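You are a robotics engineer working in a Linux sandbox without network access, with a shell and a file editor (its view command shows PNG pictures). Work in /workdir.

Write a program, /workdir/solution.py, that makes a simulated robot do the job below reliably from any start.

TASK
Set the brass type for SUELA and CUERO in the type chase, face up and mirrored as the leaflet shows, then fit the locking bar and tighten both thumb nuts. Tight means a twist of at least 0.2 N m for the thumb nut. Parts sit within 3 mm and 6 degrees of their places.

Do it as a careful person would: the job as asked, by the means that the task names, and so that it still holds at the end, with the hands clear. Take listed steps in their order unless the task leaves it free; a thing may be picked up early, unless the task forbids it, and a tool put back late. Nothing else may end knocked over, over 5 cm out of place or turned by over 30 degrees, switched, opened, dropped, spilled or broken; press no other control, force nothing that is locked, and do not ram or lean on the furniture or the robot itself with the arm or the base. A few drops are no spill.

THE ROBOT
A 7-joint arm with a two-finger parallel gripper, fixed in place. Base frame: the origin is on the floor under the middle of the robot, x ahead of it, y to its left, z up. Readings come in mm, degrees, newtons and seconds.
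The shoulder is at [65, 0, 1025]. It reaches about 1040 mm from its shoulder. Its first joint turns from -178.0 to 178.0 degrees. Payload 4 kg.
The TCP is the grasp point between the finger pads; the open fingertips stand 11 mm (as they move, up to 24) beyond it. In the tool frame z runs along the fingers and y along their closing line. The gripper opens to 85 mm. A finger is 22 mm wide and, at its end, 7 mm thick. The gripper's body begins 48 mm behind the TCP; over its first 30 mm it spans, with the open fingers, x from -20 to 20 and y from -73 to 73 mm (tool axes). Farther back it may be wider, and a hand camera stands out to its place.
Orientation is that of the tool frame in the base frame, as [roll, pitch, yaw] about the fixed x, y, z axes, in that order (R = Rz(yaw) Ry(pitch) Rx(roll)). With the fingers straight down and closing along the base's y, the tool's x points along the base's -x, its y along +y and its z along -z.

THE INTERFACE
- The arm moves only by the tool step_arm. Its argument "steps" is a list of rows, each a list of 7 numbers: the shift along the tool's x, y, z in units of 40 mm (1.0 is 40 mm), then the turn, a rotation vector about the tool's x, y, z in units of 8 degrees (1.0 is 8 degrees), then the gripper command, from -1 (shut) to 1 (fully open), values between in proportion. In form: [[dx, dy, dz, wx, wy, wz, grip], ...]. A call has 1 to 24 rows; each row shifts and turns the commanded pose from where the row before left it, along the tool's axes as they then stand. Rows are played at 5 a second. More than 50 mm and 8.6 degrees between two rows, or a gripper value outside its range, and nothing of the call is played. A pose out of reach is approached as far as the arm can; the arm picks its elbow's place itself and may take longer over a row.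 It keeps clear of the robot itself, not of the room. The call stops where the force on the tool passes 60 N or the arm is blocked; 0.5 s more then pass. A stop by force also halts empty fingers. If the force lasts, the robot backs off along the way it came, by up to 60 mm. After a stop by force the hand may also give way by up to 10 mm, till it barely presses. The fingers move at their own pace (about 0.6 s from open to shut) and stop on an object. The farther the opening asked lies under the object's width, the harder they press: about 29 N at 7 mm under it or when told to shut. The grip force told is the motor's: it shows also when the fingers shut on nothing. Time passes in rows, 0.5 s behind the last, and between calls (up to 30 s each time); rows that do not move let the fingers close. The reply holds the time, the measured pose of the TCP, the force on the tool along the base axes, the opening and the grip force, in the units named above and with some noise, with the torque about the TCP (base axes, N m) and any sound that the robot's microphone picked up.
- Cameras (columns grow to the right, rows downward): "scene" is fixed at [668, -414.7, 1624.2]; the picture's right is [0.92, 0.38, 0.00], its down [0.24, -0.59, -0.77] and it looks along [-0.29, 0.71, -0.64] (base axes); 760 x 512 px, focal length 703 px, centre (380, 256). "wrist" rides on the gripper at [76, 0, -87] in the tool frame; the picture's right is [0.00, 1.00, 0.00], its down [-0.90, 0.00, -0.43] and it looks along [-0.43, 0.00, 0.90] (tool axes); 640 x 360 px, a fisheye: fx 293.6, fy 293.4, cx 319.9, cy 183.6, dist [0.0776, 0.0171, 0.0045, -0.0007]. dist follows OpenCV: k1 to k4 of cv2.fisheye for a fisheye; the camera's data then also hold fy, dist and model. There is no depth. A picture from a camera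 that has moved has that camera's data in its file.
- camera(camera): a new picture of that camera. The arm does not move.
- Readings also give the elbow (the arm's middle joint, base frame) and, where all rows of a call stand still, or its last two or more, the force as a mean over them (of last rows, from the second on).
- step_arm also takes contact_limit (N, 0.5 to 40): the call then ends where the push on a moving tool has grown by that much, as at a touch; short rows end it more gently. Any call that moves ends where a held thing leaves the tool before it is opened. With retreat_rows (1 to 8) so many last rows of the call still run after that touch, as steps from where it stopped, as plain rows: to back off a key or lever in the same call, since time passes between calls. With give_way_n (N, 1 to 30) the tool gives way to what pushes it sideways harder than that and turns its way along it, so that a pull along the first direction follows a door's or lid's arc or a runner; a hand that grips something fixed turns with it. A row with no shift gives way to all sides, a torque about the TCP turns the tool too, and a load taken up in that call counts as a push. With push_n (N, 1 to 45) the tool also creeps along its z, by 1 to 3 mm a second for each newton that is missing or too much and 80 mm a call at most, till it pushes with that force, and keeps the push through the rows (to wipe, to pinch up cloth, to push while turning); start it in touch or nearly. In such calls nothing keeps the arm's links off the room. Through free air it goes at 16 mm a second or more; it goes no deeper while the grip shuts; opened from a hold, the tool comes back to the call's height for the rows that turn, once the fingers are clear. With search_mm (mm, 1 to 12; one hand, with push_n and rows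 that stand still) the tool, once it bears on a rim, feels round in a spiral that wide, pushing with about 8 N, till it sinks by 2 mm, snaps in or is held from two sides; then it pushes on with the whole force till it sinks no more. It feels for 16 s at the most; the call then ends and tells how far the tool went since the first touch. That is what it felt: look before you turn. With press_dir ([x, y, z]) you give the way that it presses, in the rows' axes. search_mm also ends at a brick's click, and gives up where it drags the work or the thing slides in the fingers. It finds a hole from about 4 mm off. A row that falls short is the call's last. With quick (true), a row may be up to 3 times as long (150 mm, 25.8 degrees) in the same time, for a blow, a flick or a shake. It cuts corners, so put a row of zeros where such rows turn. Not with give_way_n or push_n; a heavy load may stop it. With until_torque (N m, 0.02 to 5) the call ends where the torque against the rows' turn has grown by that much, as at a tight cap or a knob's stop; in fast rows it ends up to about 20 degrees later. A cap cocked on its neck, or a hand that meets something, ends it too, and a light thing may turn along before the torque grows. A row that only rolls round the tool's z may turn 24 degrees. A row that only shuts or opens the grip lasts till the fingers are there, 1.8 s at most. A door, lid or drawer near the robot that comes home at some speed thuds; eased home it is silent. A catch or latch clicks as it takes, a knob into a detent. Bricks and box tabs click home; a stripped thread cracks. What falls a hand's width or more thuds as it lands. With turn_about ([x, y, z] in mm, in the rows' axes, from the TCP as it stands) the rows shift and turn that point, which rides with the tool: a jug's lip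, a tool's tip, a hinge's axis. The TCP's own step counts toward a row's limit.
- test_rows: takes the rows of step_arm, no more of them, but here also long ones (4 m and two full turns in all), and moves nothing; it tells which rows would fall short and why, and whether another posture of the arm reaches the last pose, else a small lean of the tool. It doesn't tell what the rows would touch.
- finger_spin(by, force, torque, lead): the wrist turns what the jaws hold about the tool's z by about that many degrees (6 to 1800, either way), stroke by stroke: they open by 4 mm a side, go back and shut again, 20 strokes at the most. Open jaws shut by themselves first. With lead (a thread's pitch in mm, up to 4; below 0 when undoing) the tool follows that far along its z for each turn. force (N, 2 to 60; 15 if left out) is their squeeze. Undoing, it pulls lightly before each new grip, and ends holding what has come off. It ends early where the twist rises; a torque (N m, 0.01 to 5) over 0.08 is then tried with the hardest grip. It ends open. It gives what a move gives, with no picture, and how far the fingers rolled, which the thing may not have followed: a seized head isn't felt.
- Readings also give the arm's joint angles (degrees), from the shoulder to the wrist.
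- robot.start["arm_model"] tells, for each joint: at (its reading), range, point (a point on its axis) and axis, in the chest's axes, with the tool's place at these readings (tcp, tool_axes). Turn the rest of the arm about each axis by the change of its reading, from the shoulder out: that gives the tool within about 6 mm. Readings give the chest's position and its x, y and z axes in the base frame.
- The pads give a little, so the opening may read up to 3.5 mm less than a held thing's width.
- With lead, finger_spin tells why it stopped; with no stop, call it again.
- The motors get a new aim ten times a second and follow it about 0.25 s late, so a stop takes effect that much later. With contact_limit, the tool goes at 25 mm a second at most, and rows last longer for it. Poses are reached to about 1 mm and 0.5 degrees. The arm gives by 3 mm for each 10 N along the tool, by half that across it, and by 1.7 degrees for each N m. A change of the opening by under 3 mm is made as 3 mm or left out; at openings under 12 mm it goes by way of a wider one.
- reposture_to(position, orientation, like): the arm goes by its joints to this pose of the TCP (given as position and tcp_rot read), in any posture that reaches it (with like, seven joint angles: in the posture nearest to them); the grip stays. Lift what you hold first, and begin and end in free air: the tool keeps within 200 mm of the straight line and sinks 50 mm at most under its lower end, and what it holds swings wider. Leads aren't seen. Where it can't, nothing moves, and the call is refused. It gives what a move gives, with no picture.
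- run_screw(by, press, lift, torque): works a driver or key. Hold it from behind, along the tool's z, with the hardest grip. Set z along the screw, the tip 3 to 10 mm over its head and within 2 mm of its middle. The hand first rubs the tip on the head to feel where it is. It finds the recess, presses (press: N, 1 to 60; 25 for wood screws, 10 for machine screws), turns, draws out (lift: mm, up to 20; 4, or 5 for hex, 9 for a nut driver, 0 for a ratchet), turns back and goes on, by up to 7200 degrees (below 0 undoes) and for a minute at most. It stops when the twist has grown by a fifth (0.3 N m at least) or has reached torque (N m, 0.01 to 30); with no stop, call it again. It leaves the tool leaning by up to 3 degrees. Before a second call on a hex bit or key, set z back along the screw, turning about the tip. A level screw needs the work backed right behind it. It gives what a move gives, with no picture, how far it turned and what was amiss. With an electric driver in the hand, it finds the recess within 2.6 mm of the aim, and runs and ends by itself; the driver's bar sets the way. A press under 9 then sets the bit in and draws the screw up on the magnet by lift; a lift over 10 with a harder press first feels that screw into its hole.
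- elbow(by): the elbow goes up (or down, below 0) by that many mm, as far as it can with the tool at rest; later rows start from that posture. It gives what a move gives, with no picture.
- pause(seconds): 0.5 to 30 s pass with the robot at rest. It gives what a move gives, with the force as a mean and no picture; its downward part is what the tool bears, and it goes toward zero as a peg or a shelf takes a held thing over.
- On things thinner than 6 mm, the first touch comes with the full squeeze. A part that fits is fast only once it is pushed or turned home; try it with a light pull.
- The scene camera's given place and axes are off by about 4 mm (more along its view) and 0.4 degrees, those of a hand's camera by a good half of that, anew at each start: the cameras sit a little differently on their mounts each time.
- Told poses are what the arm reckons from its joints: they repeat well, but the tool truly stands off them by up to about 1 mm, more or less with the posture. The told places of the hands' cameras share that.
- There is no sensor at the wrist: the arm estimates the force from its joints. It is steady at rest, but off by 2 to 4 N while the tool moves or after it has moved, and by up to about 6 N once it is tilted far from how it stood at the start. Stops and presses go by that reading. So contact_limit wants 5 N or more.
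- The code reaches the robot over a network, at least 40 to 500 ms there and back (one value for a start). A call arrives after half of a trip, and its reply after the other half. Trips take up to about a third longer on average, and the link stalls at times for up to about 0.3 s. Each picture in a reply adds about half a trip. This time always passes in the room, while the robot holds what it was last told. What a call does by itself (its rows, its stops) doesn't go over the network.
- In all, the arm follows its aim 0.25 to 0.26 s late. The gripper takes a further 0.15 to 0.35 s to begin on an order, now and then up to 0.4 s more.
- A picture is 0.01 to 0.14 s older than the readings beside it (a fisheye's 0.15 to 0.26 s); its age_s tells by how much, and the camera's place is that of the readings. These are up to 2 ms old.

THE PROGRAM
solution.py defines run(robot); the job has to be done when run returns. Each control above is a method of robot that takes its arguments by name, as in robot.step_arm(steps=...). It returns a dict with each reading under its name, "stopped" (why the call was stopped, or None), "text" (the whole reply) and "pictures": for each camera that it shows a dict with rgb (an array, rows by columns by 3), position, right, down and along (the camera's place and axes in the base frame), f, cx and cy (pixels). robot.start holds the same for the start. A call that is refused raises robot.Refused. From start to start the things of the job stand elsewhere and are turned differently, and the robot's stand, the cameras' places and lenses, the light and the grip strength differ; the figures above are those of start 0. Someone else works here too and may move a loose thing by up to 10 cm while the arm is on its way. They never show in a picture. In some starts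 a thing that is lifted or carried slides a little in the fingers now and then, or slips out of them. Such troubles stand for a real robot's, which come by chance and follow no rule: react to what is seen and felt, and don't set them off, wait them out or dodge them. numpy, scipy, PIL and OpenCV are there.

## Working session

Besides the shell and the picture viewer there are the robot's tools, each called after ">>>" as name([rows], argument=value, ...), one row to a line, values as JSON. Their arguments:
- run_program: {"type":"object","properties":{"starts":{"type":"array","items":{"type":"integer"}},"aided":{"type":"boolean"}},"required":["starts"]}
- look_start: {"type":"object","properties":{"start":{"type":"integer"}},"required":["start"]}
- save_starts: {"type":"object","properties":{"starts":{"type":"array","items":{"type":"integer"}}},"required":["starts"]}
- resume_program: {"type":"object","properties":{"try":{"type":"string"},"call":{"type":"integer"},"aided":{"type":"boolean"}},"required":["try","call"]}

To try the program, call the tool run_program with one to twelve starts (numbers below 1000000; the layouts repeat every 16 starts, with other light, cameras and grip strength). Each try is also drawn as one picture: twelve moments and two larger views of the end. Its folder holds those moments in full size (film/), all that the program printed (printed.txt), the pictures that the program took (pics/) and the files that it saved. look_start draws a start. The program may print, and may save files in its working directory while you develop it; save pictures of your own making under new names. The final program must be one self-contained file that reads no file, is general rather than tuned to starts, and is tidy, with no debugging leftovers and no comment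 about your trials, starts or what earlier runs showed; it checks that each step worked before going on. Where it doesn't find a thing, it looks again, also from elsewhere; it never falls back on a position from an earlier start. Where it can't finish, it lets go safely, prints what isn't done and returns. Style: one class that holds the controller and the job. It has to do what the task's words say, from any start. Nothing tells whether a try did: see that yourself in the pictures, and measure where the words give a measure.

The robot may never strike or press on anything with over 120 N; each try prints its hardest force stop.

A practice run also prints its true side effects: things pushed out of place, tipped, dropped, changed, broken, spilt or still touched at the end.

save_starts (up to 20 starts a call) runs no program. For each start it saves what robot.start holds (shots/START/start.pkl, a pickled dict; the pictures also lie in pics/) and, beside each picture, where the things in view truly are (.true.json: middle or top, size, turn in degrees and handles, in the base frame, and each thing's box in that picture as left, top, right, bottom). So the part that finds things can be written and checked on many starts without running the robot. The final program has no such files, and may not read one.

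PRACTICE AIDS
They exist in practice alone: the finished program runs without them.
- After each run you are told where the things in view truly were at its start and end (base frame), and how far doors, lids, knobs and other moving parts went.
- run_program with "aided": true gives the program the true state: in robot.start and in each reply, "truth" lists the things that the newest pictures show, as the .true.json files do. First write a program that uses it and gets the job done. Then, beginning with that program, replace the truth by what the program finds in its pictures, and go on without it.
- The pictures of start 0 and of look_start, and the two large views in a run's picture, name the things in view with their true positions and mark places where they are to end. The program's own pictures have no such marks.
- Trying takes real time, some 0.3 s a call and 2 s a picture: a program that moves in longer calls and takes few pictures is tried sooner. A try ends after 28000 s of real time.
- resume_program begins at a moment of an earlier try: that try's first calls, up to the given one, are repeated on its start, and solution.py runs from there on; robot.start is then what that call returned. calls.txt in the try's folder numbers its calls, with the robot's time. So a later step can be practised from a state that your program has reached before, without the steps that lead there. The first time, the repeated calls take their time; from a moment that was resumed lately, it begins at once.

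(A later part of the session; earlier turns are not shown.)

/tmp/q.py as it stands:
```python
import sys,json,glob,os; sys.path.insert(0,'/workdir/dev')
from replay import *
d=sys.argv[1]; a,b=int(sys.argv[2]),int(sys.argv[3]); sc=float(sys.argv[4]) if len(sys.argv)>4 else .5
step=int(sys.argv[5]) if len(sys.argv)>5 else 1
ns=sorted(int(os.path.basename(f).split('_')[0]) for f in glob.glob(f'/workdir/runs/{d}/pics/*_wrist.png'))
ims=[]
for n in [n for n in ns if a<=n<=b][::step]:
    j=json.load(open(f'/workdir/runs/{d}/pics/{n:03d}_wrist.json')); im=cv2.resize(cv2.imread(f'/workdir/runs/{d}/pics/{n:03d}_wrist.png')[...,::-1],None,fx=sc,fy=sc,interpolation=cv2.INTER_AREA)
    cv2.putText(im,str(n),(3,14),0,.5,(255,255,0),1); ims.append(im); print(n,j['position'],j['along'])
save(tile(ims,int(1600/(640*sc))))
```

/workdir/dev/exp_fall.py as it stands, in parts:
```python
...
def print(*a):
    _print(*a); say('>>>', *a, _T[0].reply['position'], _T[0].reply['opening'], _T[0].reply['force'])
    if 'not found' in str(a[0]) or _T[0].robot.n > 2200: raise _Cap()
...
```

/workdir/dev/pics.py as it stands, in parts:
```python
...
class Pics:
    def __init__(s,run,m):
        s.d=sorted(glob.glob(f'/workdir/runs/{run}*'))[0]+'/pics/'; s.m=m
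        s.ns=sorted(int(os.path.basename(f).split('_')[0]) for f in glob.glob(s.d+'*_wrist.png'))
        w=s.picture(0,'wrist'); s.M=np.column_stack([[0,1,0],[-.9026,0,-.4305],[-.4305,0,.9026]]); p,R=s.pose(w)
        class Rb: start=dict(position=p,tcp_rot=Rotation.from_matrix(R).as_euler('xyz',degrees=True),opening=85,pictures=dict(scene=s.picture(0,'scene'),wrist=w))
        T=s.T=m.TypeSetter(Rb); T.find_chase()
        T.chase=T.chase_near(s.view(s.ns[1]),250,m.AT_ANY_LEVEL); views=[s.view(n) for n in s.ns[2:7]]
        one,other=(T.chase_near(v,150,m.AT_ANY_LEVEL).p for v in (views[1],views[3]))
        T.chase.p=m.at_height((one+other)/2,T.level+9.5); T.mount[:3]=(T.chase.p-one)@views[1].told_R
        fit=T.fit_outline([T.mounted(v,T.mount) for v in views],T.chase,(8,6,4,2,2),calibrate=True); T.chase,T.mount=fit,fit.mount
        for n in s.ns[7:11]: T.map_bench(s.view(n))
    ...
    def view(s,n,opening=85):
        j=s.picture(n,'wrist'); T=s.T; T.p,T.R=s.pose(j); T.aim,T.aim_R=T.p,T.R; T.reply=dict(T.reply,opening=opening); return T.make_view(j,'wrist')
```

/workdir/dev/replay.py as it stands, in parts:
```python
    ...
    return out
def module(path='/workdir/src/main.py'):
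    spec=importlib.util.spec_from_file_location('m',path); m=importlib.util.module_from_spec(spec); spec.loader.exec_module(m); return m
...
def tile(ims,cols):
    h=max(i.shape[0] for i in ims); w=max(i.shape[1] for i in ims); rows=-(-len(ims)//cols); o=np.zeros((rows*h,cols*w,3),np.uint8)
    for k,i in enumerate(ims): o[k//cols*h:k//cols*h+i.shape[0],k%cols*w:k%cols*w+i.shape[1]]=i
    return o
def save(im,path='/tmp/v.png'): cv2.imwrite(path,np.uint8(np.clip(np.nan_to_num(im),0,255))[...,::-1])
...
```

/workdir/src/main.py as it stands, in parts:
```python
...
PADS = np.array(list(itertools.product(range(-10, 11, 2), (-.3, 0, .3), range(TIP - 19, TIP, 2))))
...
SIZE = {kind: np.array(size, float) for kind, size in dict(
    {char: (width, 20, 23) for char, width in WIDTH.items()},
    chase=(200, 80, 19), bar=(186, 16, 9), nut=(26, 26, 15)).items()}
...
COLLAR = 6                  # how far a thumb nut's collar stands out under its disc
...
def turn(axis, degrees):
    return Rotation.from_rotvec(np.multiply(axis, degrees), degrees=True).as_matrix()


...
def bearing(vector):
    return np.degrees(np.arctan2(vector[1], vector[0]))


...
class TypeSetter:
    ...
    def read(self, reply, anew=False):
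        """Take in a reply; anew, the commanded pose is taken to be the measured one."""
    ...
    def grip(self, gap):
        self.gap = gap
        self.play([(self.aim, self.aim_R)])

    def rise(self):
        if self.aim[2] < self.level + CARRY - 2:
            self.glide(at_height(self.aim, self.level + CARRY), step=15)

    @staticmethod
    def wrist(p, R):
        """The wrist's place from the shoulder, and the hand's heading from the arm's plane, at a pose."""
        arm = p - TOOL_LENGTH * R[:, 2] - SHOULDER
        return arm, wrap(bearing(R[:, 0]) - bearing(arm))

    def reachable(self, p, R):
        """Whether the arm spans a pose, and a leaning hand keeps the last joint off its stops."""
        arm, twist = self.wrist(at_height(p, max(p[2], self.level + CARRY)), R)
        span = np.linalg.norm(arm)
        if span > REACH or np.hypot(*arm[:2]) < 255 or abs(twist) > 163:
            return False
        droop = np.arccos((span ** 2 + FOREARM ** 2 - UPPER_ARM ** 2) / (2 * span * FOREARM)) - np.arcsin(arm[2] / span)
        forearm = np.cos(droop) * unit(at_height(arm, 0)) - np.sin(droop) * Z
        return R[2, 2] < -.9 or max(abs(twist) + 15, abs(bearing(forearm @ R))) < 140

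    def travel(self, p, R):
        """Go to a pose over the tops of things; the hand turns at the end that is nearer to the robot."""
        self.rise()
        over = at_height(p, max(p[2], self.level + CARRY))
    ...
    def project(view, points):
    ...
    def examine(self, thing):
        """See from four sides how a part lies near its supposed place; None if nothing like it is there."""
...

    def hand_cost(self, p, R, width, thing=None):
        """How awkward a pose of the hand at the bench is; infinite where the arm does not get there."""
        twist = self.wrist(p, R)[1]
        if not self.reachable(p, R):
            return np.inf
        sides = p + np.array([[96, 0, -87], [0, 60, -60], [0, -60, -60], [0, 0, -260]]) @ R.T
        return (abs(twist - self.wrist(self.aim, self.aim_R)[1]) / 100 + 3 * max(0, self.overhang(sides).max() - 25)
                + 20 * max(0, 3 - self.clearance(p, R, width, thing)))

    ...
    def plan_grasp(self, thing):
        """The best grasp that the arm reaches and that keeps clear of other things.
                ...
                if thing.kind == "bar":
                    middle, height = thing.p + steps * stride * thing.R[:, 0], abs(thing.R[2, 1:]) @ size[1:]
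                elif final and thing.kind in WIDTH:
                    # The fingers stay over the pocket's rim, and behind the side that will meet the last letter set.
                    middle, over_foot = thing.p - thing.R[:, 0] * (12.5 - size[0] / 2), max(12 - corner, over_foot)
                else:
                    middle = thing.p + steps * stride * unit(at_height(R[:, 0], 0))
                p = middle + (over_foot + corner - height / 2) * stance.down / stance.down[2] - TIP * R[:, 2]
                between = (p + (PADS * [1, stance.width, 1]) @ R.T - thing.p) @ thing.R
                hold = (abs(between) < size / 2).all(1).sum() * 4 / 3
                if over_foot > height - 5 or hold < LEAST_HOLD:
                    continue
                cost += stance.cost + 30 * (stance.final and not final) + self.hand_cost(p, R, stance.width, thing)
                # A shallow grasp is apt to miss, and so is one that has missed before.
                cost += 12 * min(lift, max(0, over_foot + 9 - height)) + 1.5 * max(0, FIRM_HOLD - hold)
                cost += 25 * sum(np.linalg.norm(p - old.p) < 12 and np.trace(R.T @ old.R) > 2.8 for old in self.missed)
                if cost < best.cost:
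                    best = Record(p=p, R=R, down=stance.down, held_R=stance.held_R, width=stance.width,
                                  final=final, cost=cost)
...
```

```bash
cd /workdir; diff solution.py dev/main_v042.py && echo same; ls runs/042_start313/pics | wc -l; tail -130 runs/042_start313/calls.txt | head -70; ls runs/042_start313/pics | grep wrist.png | sed 's/_wrist.png//' | sort -n | tail -100 | tr '\n' ' '
```

```text
same
424
1004 2002.3 s step_arm
1005 2003.9 s step_arm
1006 2005.1 s step_arm
1007 2007.9 s step_arm
1008 2009.2 s pause
1009 2009.3 s camera
1010 2012.0 s step_arm
1011 2012.8 s step_arm
1012 2023.6 s reposture_to
1013 2025.6 s step_arm
1014 2026.7 s pause
1015 2026.8 s camera
1016 2032.0 s step_arm
1017 2033.2 s pause
1018 2033.3 s camera
1019 2040.5 s step_arm
1020 2041.6 s pause
1021 2041.8 s camera
1022 2050.8 s step_arm
1023 2051.9 s pause
1024 2052.1 s camera
1025 2058.1 s step_arm
1026 2062.1 s step_arm
1027 2063.2 s pause
1028 2063.3 s camera
1029 2065.6 s step_arm
1030 2066.7 s pause
1031 2066.8 s camera
1032 2067.7 s step_arm
1033 2077.2 s reposture_to
1034 2078.0 s step_arm
1035 2079.1 s pause
1036 2079.2 s camera
1037 2081.4 s step_arm
1038 2082.6 s pause
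1039 2082.7 s camera
1040 2086.6 s step_arm
1041 2089.2 s reposture_to
1042 2091.0 s step_arm
1043 2092.4 s step_arm
1044 2095.0 s step_arm
1045 2096.4 s step_arm
1046 2098.3 s step_arm
1047 2099.9 s step_arm
1048 2100.9 s step_arm
1049 2103.5 s step_arm
1050 2105.3 s reposture_to
1051 2106.1 s step_arm
1052 2107.2 s pause
1053 2107.4 s camera
1054 2109.9 s step_arm
1055 2110.7 s step_arm
1056 2121.7 s reposture_to
1057 2123.7 s step_arm
1058 2124.8 s pause
1059 2124.9 s camera
1060 2130.0 s step_arm
1061 2131.1 s pause
1062 2131.2 s camera
1063 2139.1 s step_arm
1064 2140.2 s pause
1065 2140.3 s camera
1066 2150.7 s step_arm
1067 2151.8 s pause
1068 2151.9 s camera
1069 2158.3 s step_arm
1070 2161.6 s step_arm
1071 2162.7 s pause
1072 2162.8 s camera
1073 2165.0 s step_arm
635 655 658 663 668 689 692 697 700 706 709 713 716 722 726 729 738 748 755 773 784 794 799 811 818 822 832 851 862 869 872 875 878 882 885 890 893 904 910 913 916 919 923 926 931 934 951 957 960 963 966 970 973 978 981 992 998 1001 1004 1007 1011 1014 1019 1022 1038 1044 1047 1050 1053 1057 1060 1065 1068 1079 1085 1088 1091 1094 1098 1101 1106 1109 1124 1130 1133 1136 1139 1143 1146 1151 1154 1164 1170 1174 1177 1180 1184 1187 1192 1195 
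```

View /workdir/runs/042_start313/film.png

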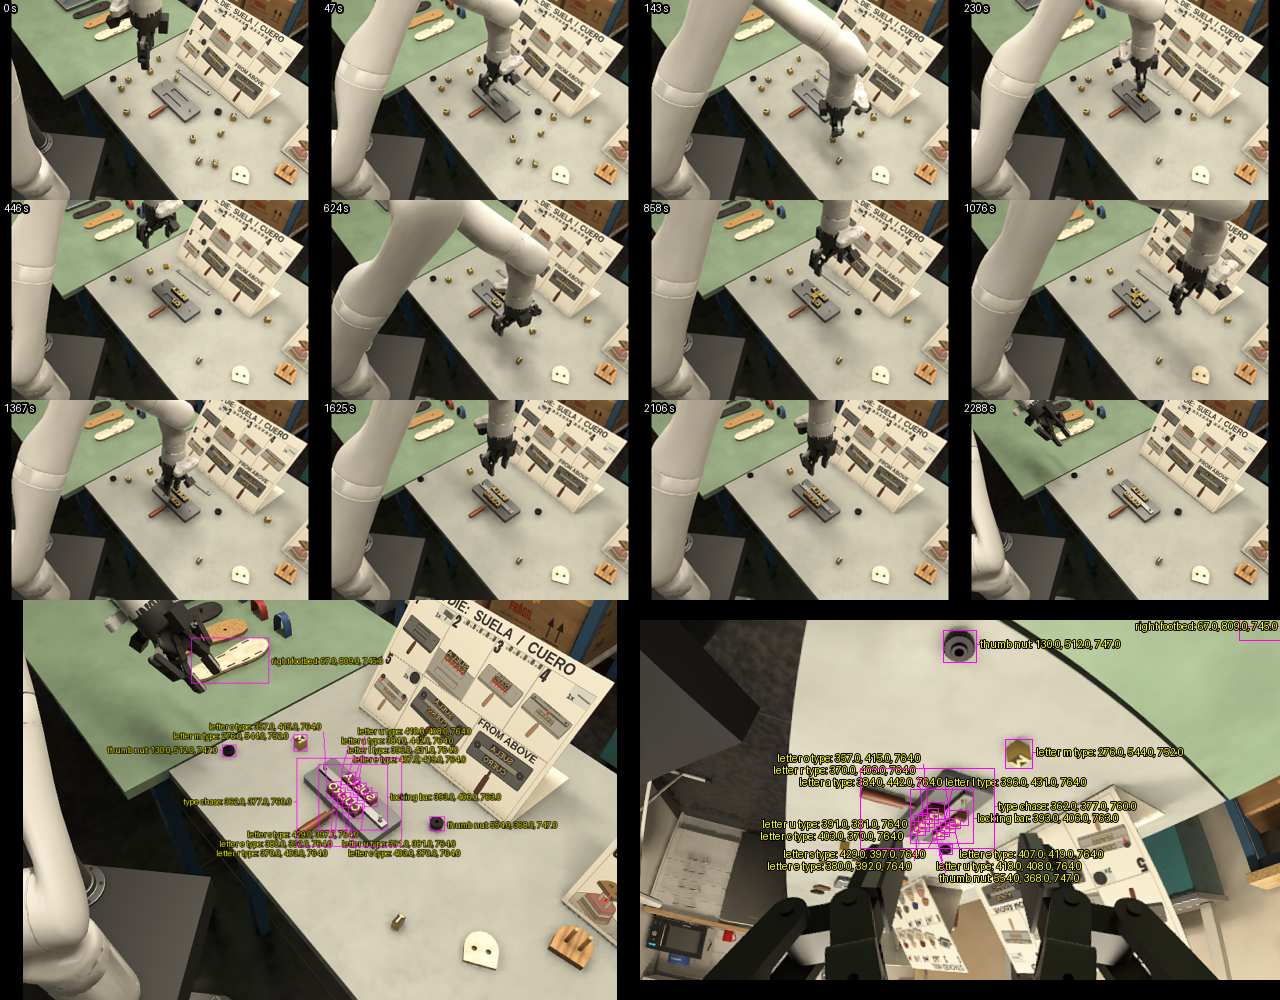

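```bash
cd /workdir; cat > /tmp/i.py <<'E'
import sys; sys.path.insert(0,'/workdir/dev')
from pics import *
m=module(); P=Pics('042_start313',m); T=P.T
print(T.chase.p,m.bearing(T.chase.R[:,0]),T.level)
def exam(T,views,thing):
    it=iter(views); T.rise=lambda:None; T.grip=lambda g:None; T.travel=lambda p,R:None; T.look=lambda:next(it)
    return T.examine(thing)
ims=[]
for ns in ([882,885,890,893],[923,926,931,934],[970,973,978,981],[1011,1014,1019,1022],[1057,1060,1065,1068],[1098,1101,1106,1109],[1184,1187,1192,1195]):
    views=[P.view(n) for n in ns]
    f=exam(T,views,m.Record(kind='nut',p=np.array([130,510,747.]),stands=False))
    print(ns[0],f.p,f.R[2],f.stands,getattr(f,'score',0))
    g=T.plan_grasp(f); print('   tip',g.p+24*g.R[:,2],'y',g.R[:,1],'z',g.R[:,2],'w',g.width,'cost %.0f'%g.cost); T.missed.append(g)
    for v in views:
        c=np.int32(T.project(v,f.p)); im=cv2.copyMakeBorder(np.uint8(v.rgb),50,50,50,50,0); ims.append(cv2.resize(im[c[1]+10:c[1]+90,c[0]+10:c[0]+90],None,fx=2,fy=2))
save(tile(ims,12))
E
python3 /tmp/i.py; sed -n 1,3p runs/042_start313/pics/893_wrist.json | cut -c1-600
```

```text
[394.33 406.59 749.5 ] -44.95349458053813 740
{"position": [3.1, 570.0, 917.7], "right": [0.026, 0.9997, 0.0028], "down": [0.9016, -0.0246, 0.432], "along": [0.4319, -0.0087, -0.9019], "f": 293.6, "cx": 319.9, "cy": 183.6, "fy": 293.4, "dist": [0.0776, 0.0171, 0.0045, -0.0007], "model": "fisheye", "age_s": 0.219}Traceback (most recent call last):
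  File "/tmp/i.py", line 12, in <module>
    print(ns[0],f.p,f.R[2],f.stands,getattr(f,'score',0))
                ^^^
AttributeError: 'NoneType' object has no attribute 'p'
```

View /tmp/v.png

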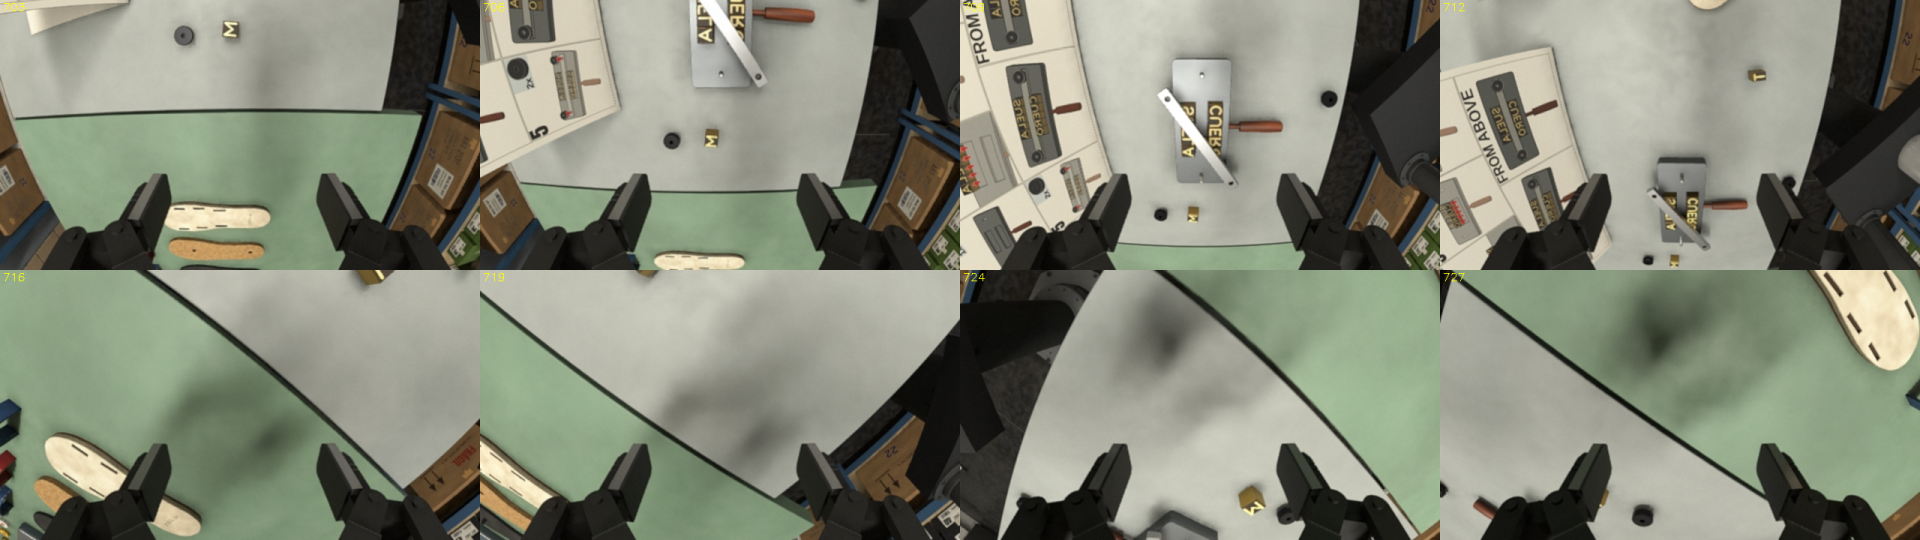

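```bash
cd /workdir; sed -i 's/p=np.array(\[130,510,747.\])/p=m.at_height(np.mean([v.p for v in views],0),747)/' /tmp/i.py; sed -i "s/^    print(ns\[0\],f.p/    if not f: print(ns[0],None,np.mean([v.p for v in views],0)); f=m.Record(kind='nut',p=m.at_height(np.mean([v.p for v in views],0),747),R=np.eye(3),stands=False)\n    print(ns[0],f.p/" /tmp/i.py; python3 /tmp/i.py
```

```text
[394.33 406.59 749.5 ] -44.95349458053813 740
882 [ 72.83 482.56 747.38] [ 0.  0. -1.] False 83.24577141763876
   tip [ 72.83 482.56 750.19] y [-0.26  0.97 -0.  ] z [ 0.55  0.15 -0.82] w 26.0 cost 101
923 [ 80.52 484.37 747.15] [ 0.  0. -1.] False 99.34985892471403
   tip [ 80.52 484.37 749.96] y [-0.71  0.71 -0.  ] z [ 0.41  0.41 -0.82] w 26.0 cost 101
970 [ 86.71 490.57 747.23] [ 0.  0. -1.] False 98.76558075704511
   tip [ 86.71 490.57 750.04] y [-0.26  0.97 -0.  ] z [ 0.55  0.15 -0.82] w 26.0 cost 101
1011 [ 93.07 493.77 747.11] [ 0.  0. -1.] False 84.6565003117012
   tip [ 93.07 493.77 749.92] y [-0.71  0.71 -0.  ] z [ 0.41  0.41 -0.82] w 26.0 cost 101
1057 [ 97.47 508.55 747.23] [ 0.  0. -1.] False 56.834453900171475
   tip [ 97.47 508.55 750.03] y [-0.26  0.97 -0.  ] z [ 0.55  0.15 -0.82] w 26.0 cost 101
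1098 [106.18 512.39 747.07] [ 0.  0. -1.] False 57.71828625741111
   tip [106.18 512.39 749.88] y [ 0.26  0.97 -0.  ] z [ 0.55 -0.15 -0.82] w 26.0 cost 101
1184 [123.07 514.74 747.37] [ 0.  0. -1.] False 68.30450999936016
   tip [123.07 514.74 750.18] y [-0.26  0.97 -0.  ] z [ 0.55  0.15 -0.82] w 26.0 cost 101
```

View /tmp/v.png

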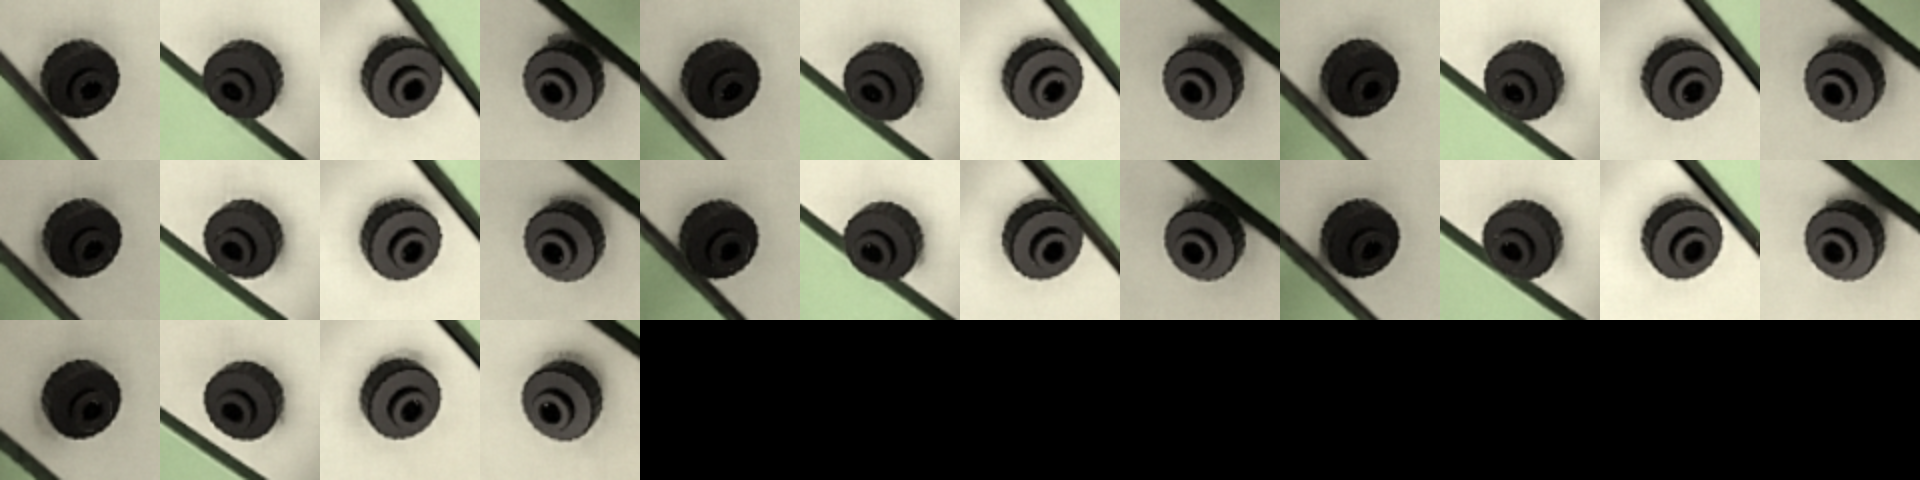

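```bash
cd /workdir; python3 - <<'E'
s=open('src/main.py').read()
def rep(a,b):
    global s
    assert s.count(a)==1,(s.count(a),a); s=s.replace(a,b)
rep('''                between = (p + (PADS * [1, stance.width, 1]) @ R.T - thing.p) @ thing.R
                hold = (abs(between) < size / 2).all(1).sum() * 4 / 3
''','''                hold = self.hold(p, R, stance.width, thing)
''')
rep('''    def hand_cost(self, p, R, width, thing=None):
''','''    @staticmethod
    def hold(p, R, width, thing):
        """How many square millimetres of a thing lie between the pads."""
        points, half = (p + (PADS * [1, width, 1]) @ R.T - thing.p) @ thing.R, SIZE[thing.kind] / 2
        inside = (abs(points) < half).all(1)
        if thing.kind == "nut":     # the disc's widest part counts alone, and twice: beside it, the pads squeeze it out
            aside = points @ np.cross(Z, R[:, 1] @ thing.R)
            inside = 2 * (inside & (abs(aside) < 3) & (points[:, 2] > COLLAR - half[2]))
        return inside.sum() * 4 / 3

    def hand_cost(self, p, R, width, thing=None):
''')
open('src/main.py','w').write(s)
E
cat > /tmp/j.py <<'E'
import sys; sys.path.insert(0,'/workdir/dev')
from pics import *
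for path in ('dev/main_v042.py','src/main.py'):
    m=module('/workdir/'+path); P=Pics('042_start313',m); T=P.T; print(path)
    for name,p,R in (('upright',[200,450,747.5],np.eye(3)),('upright far',[730,350,747.5],np.eye(3)),('down',[130,512,747.5],m.turn(m.X,180)),('down2',[560,300,747.5],m.turn(m.X,180)),('rim',[200,450,753],m.turn(m.X,90)),('rim2',[200,450,753],m.turn(m.Y,90)),('leaning',[200,450,750],m.turn(m.X,40))):
        f=m.Record(kind='nut',p=np.array(p,float),R=R,stands='upright' in name); g=T.plan_grasp(f)
        tip=g.p+24*g.R[:,2]; low=min([tip+s*11*g.R[:,0] for s in(-1,1)],key=lambda c:c[2])
        print('  ',name,'tip',tip-f.p,'corner',low-f.p,'y',g.R[:,1],'z',g.R[:,2],'w',g.width,'cost %.0f'%g.cost,g.final,hasattr(T,'hold') and round(T.hold(g.p,g.R,g.width,f)))
E
python3 /tmp/j.py; ls runs/042_start312/pics | grep wrist.png | sed 's/_wrist.png//' | sort -n | head -70 | tr '\n' ' '; python3 /tmp/q.py 042_start312 30 110 .5 | cut -c1-80
```

```text
dev/main_v042.py
   upright tip [ 0.   0.  -3.5] corner [-11.    0.   -3.5] y [-0. -1.  0.] z [ 0.  0. -1.] w 26.0 cost 0 True False
   upright far tip [0.   0.   0.12] corner [-7.78  7.78  0.12] y [-0.7  -0.7  -0.14] z [ 0.1   0.1  -0.99] w 26.0 cost 13 True False
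   down tip [0.   0.   2.81] corner [ 8.7  -2.33 -3.5 ] y [-0.26 -0.97  0.  ] z [-0.55  0.15 -0.82] w 26.0 cost 101 False False
   down2 tip [0.   0.   2.81] corner [ 4.51 -7.8  -3.5 ] y [-0.87 -0.5   0.  ] z [-0.29  0.5  -0.82] w 26.0 cost 101 False False
   rim tip [ 0.  0. -9.] corner [-11.   0.  -9.] y [ 0. -1.  0.] z [ 0. -0. -1.] w 15.000000000000005 cost 90 False False
   rim2 tip [-4.5   0.   -2.69] corner [ 4.51  0.   -9.  ] y [-0. -1.  0.] z [-0.57 -0.   -0.82] w 26.0 cost 44 False False
   leaning tip [ 0.    0.   -8.29] corner [ 0.   11.   -8.29] y [-1.    0.    0.07] z [-0.07  0.   -1.  ] w 26.0 cost 34 False False
src/main.py
   upright tip [ 0.   0.  -3.5] corner [-11.    0.   -3.5] y [-0. -1.  0.] z [ 0.  0. -1.] w 26.0 cost 0 True 96
   upright far tip [0.   0.   0.12] corner [-7.78  7.78  0.12] y [-0.7  -0.7  -0.14] z [ 0.1   0.1  -0.99] w 26.0 cost 13 True 88
   down tip [-8.69  2.33  2.81] corner [ 0.01 -0.   -3.5 ] y [-0.26 -0.97  0.  ] z [-0.55  0.15 -0.82] w 26.0 cost 152 False 40
   down2 tip [-4.5   7.79  2.81] corner [ 0.01 -0.01 -3.5 ] y [-0.87 -0.5   0.  ] z [-0.29  0.5  -0.82] w 26.0 cost 152 False 40
   rim tip [ 0.  0. -9.] corner [-11.   0.  -9.] y [ 0. -1.  0.] z [ 0. -0. -1.] w 15.000000000000005 cost 90 False 587
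   rim2 tip [-4.5   0.   -2.69] corner [ 4.51  0.   -9.  ] y [-0. -1.  0.] z [-0.57 -0.   -0.82] w 26.0 cost 44 False 104
   leaning tip [ 0.    0.   -8.29] corner [ 0.   11.   -8.29] y [-1.    0.    0.07] z [-0.07  0.   -1.  ] w 26.0 cost 34 False 112
000 006 010 013 020 026 030 040 044 048 052 057 061 067 070 075 079 083 087 091 095 099 102 106 109 113 116 121 124 130 133 138 141 147 150 157 164 169 175 180 187 191 194 197 201 204 207 211 214 217 221 224 228 232 237 240 245 248 253 256 261 264 269 272 277 280 285 288 295 301 30 [595.2, 279.4, 921.0] [-0.0049, 0.4273, -0.9041]
40 [517.0, 399.8, 1056.4] [0.0017, 0.4261, -0.9047]
44 [587.1, 321.8, 1056.1] [0.0021, 0.4291, -0.9033]
48 [616.4, 184.6, 1056.9] [0.0021, 0.429, -0.9033]
52 [615.5, 25.2, 1056.5] [0.0018, 0.4286, -0.9034]
57 [624.2, 417.6, 919.3] [-0.2935, 0.3152, -0.9025]
61 [627.6, 413.7, 918.3] [-0.2937, 0.3155, -0.9024]
67 [525.4, 525.8, 918.1] [0.2919, -0.3248, -0.8997]
70 [521.2, 529.7, 918.4] [0.2867, -0.3185, -0.9035]
75 [489.0, 76.0, 986.3] [0.0014, -0.4341, -0.9009]
79 [488.5, 186.0, 986.3] [-0.0069, -0.428, -0.9037]
83 [487.6, 294.2, 987.5] [-0.0038, -0.4325, -0.9017]
87 [486.7, 405.1, 987.3] [-0.0039, -0.432, -0.9018]
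91 [485.5, 514.8, 987.3] [0.001, -0.4296, -0.903]
95 [478.1, 614.5, 987.7] [0.0007, -0.4294, -0.9031]
99 [569.0, 530.7, 987.1] [-0.0018, -0.4303, -0.9027]
102 [616.0, 473.3, 986.2] [-0.0069, -0.4354, -0.9002]
106 [663.1, 397.5, 986.5] [-0.0043, -0.4292, -0.9032]
109 [676.4, 295.1, 986.1] [-0.0042, -0.4295, -0.9031]
```

View /tmp/v.png

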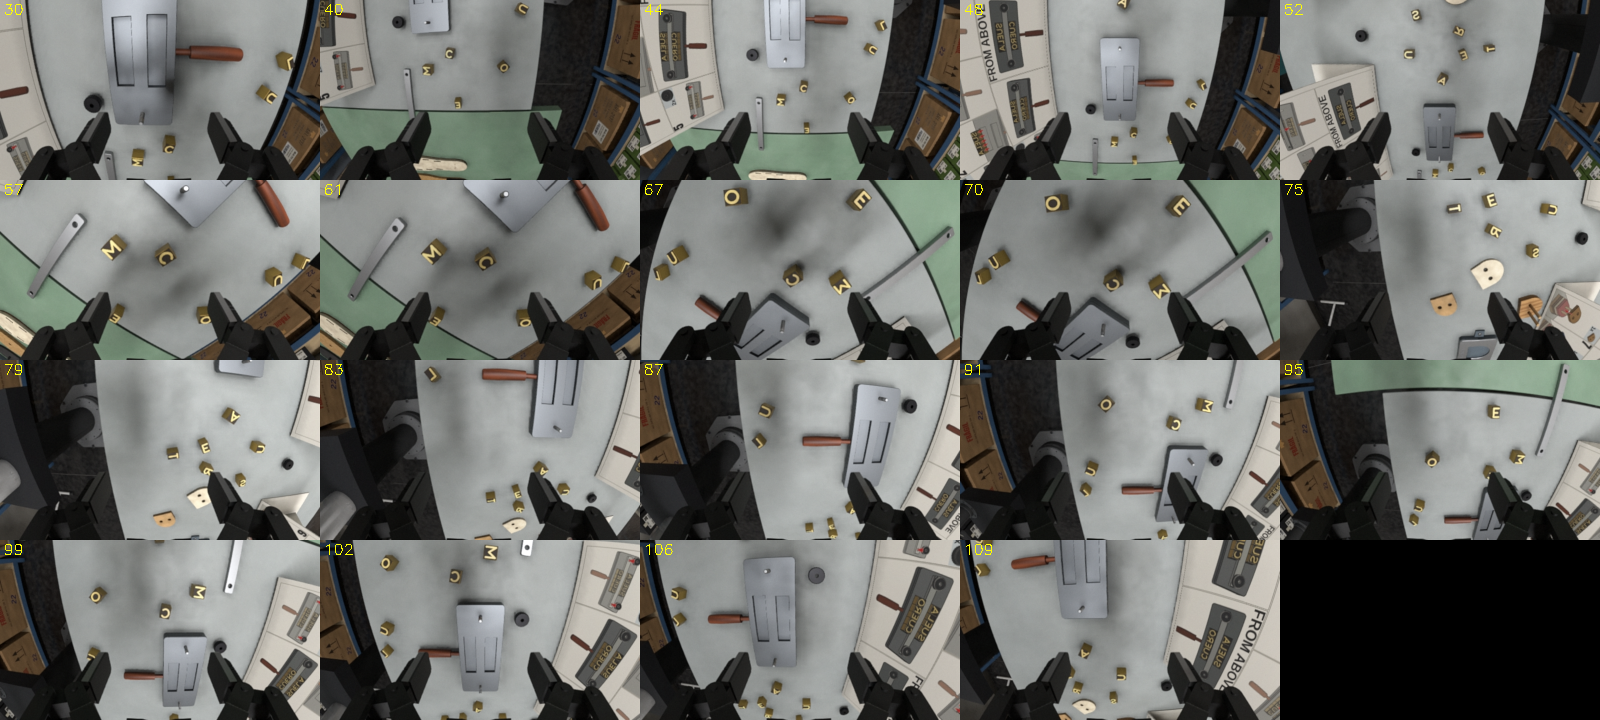

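```bash
cd /workdir; ls; diff solution.py dev/main_v042.py && echo same; diff solution.py src/main.py; ls -d 04* | tail -20
```

```text
dev
log.txt
pics
runs
shots
solution.py
src
start0
same
1005a1006,1015
>     @staticmethod
>     def hold(p, R, width, thing):
>         """How many square millimetres of a thing lie between the pads."""
>         points, half = (p + (PADS * [1, width, 1]) @ R.T - thing.p) @ thing.R, SIZE[thing.kind] / 2
>         inside = (abs(points) < half).all(1)
>         if thing.kind == "nut":     # the disc's widest part counts alone, and twice: beside it, the pads squeeze it out
>             aside = points @ np.cross(Z, R[:, 1] @ thing.R)
>             inside = 2 * (inside & (abs(aside) < 3) & (points[:, 2] > COLLAR - half[2]))
>         return inside.sum() * 4 / 3
> 
1070,1071c1080
<                 between = (p + (PADS * [1, stance.width, 1]) @ R.T - thing.p) @ thing.R
<                 hold = (abs(between) < size / 2).all(1).sum() * 4 / 3
---
>                 hold = self.hold(p, R, stance.width, thing)ls: cannot access '04*': No such file or directory
```

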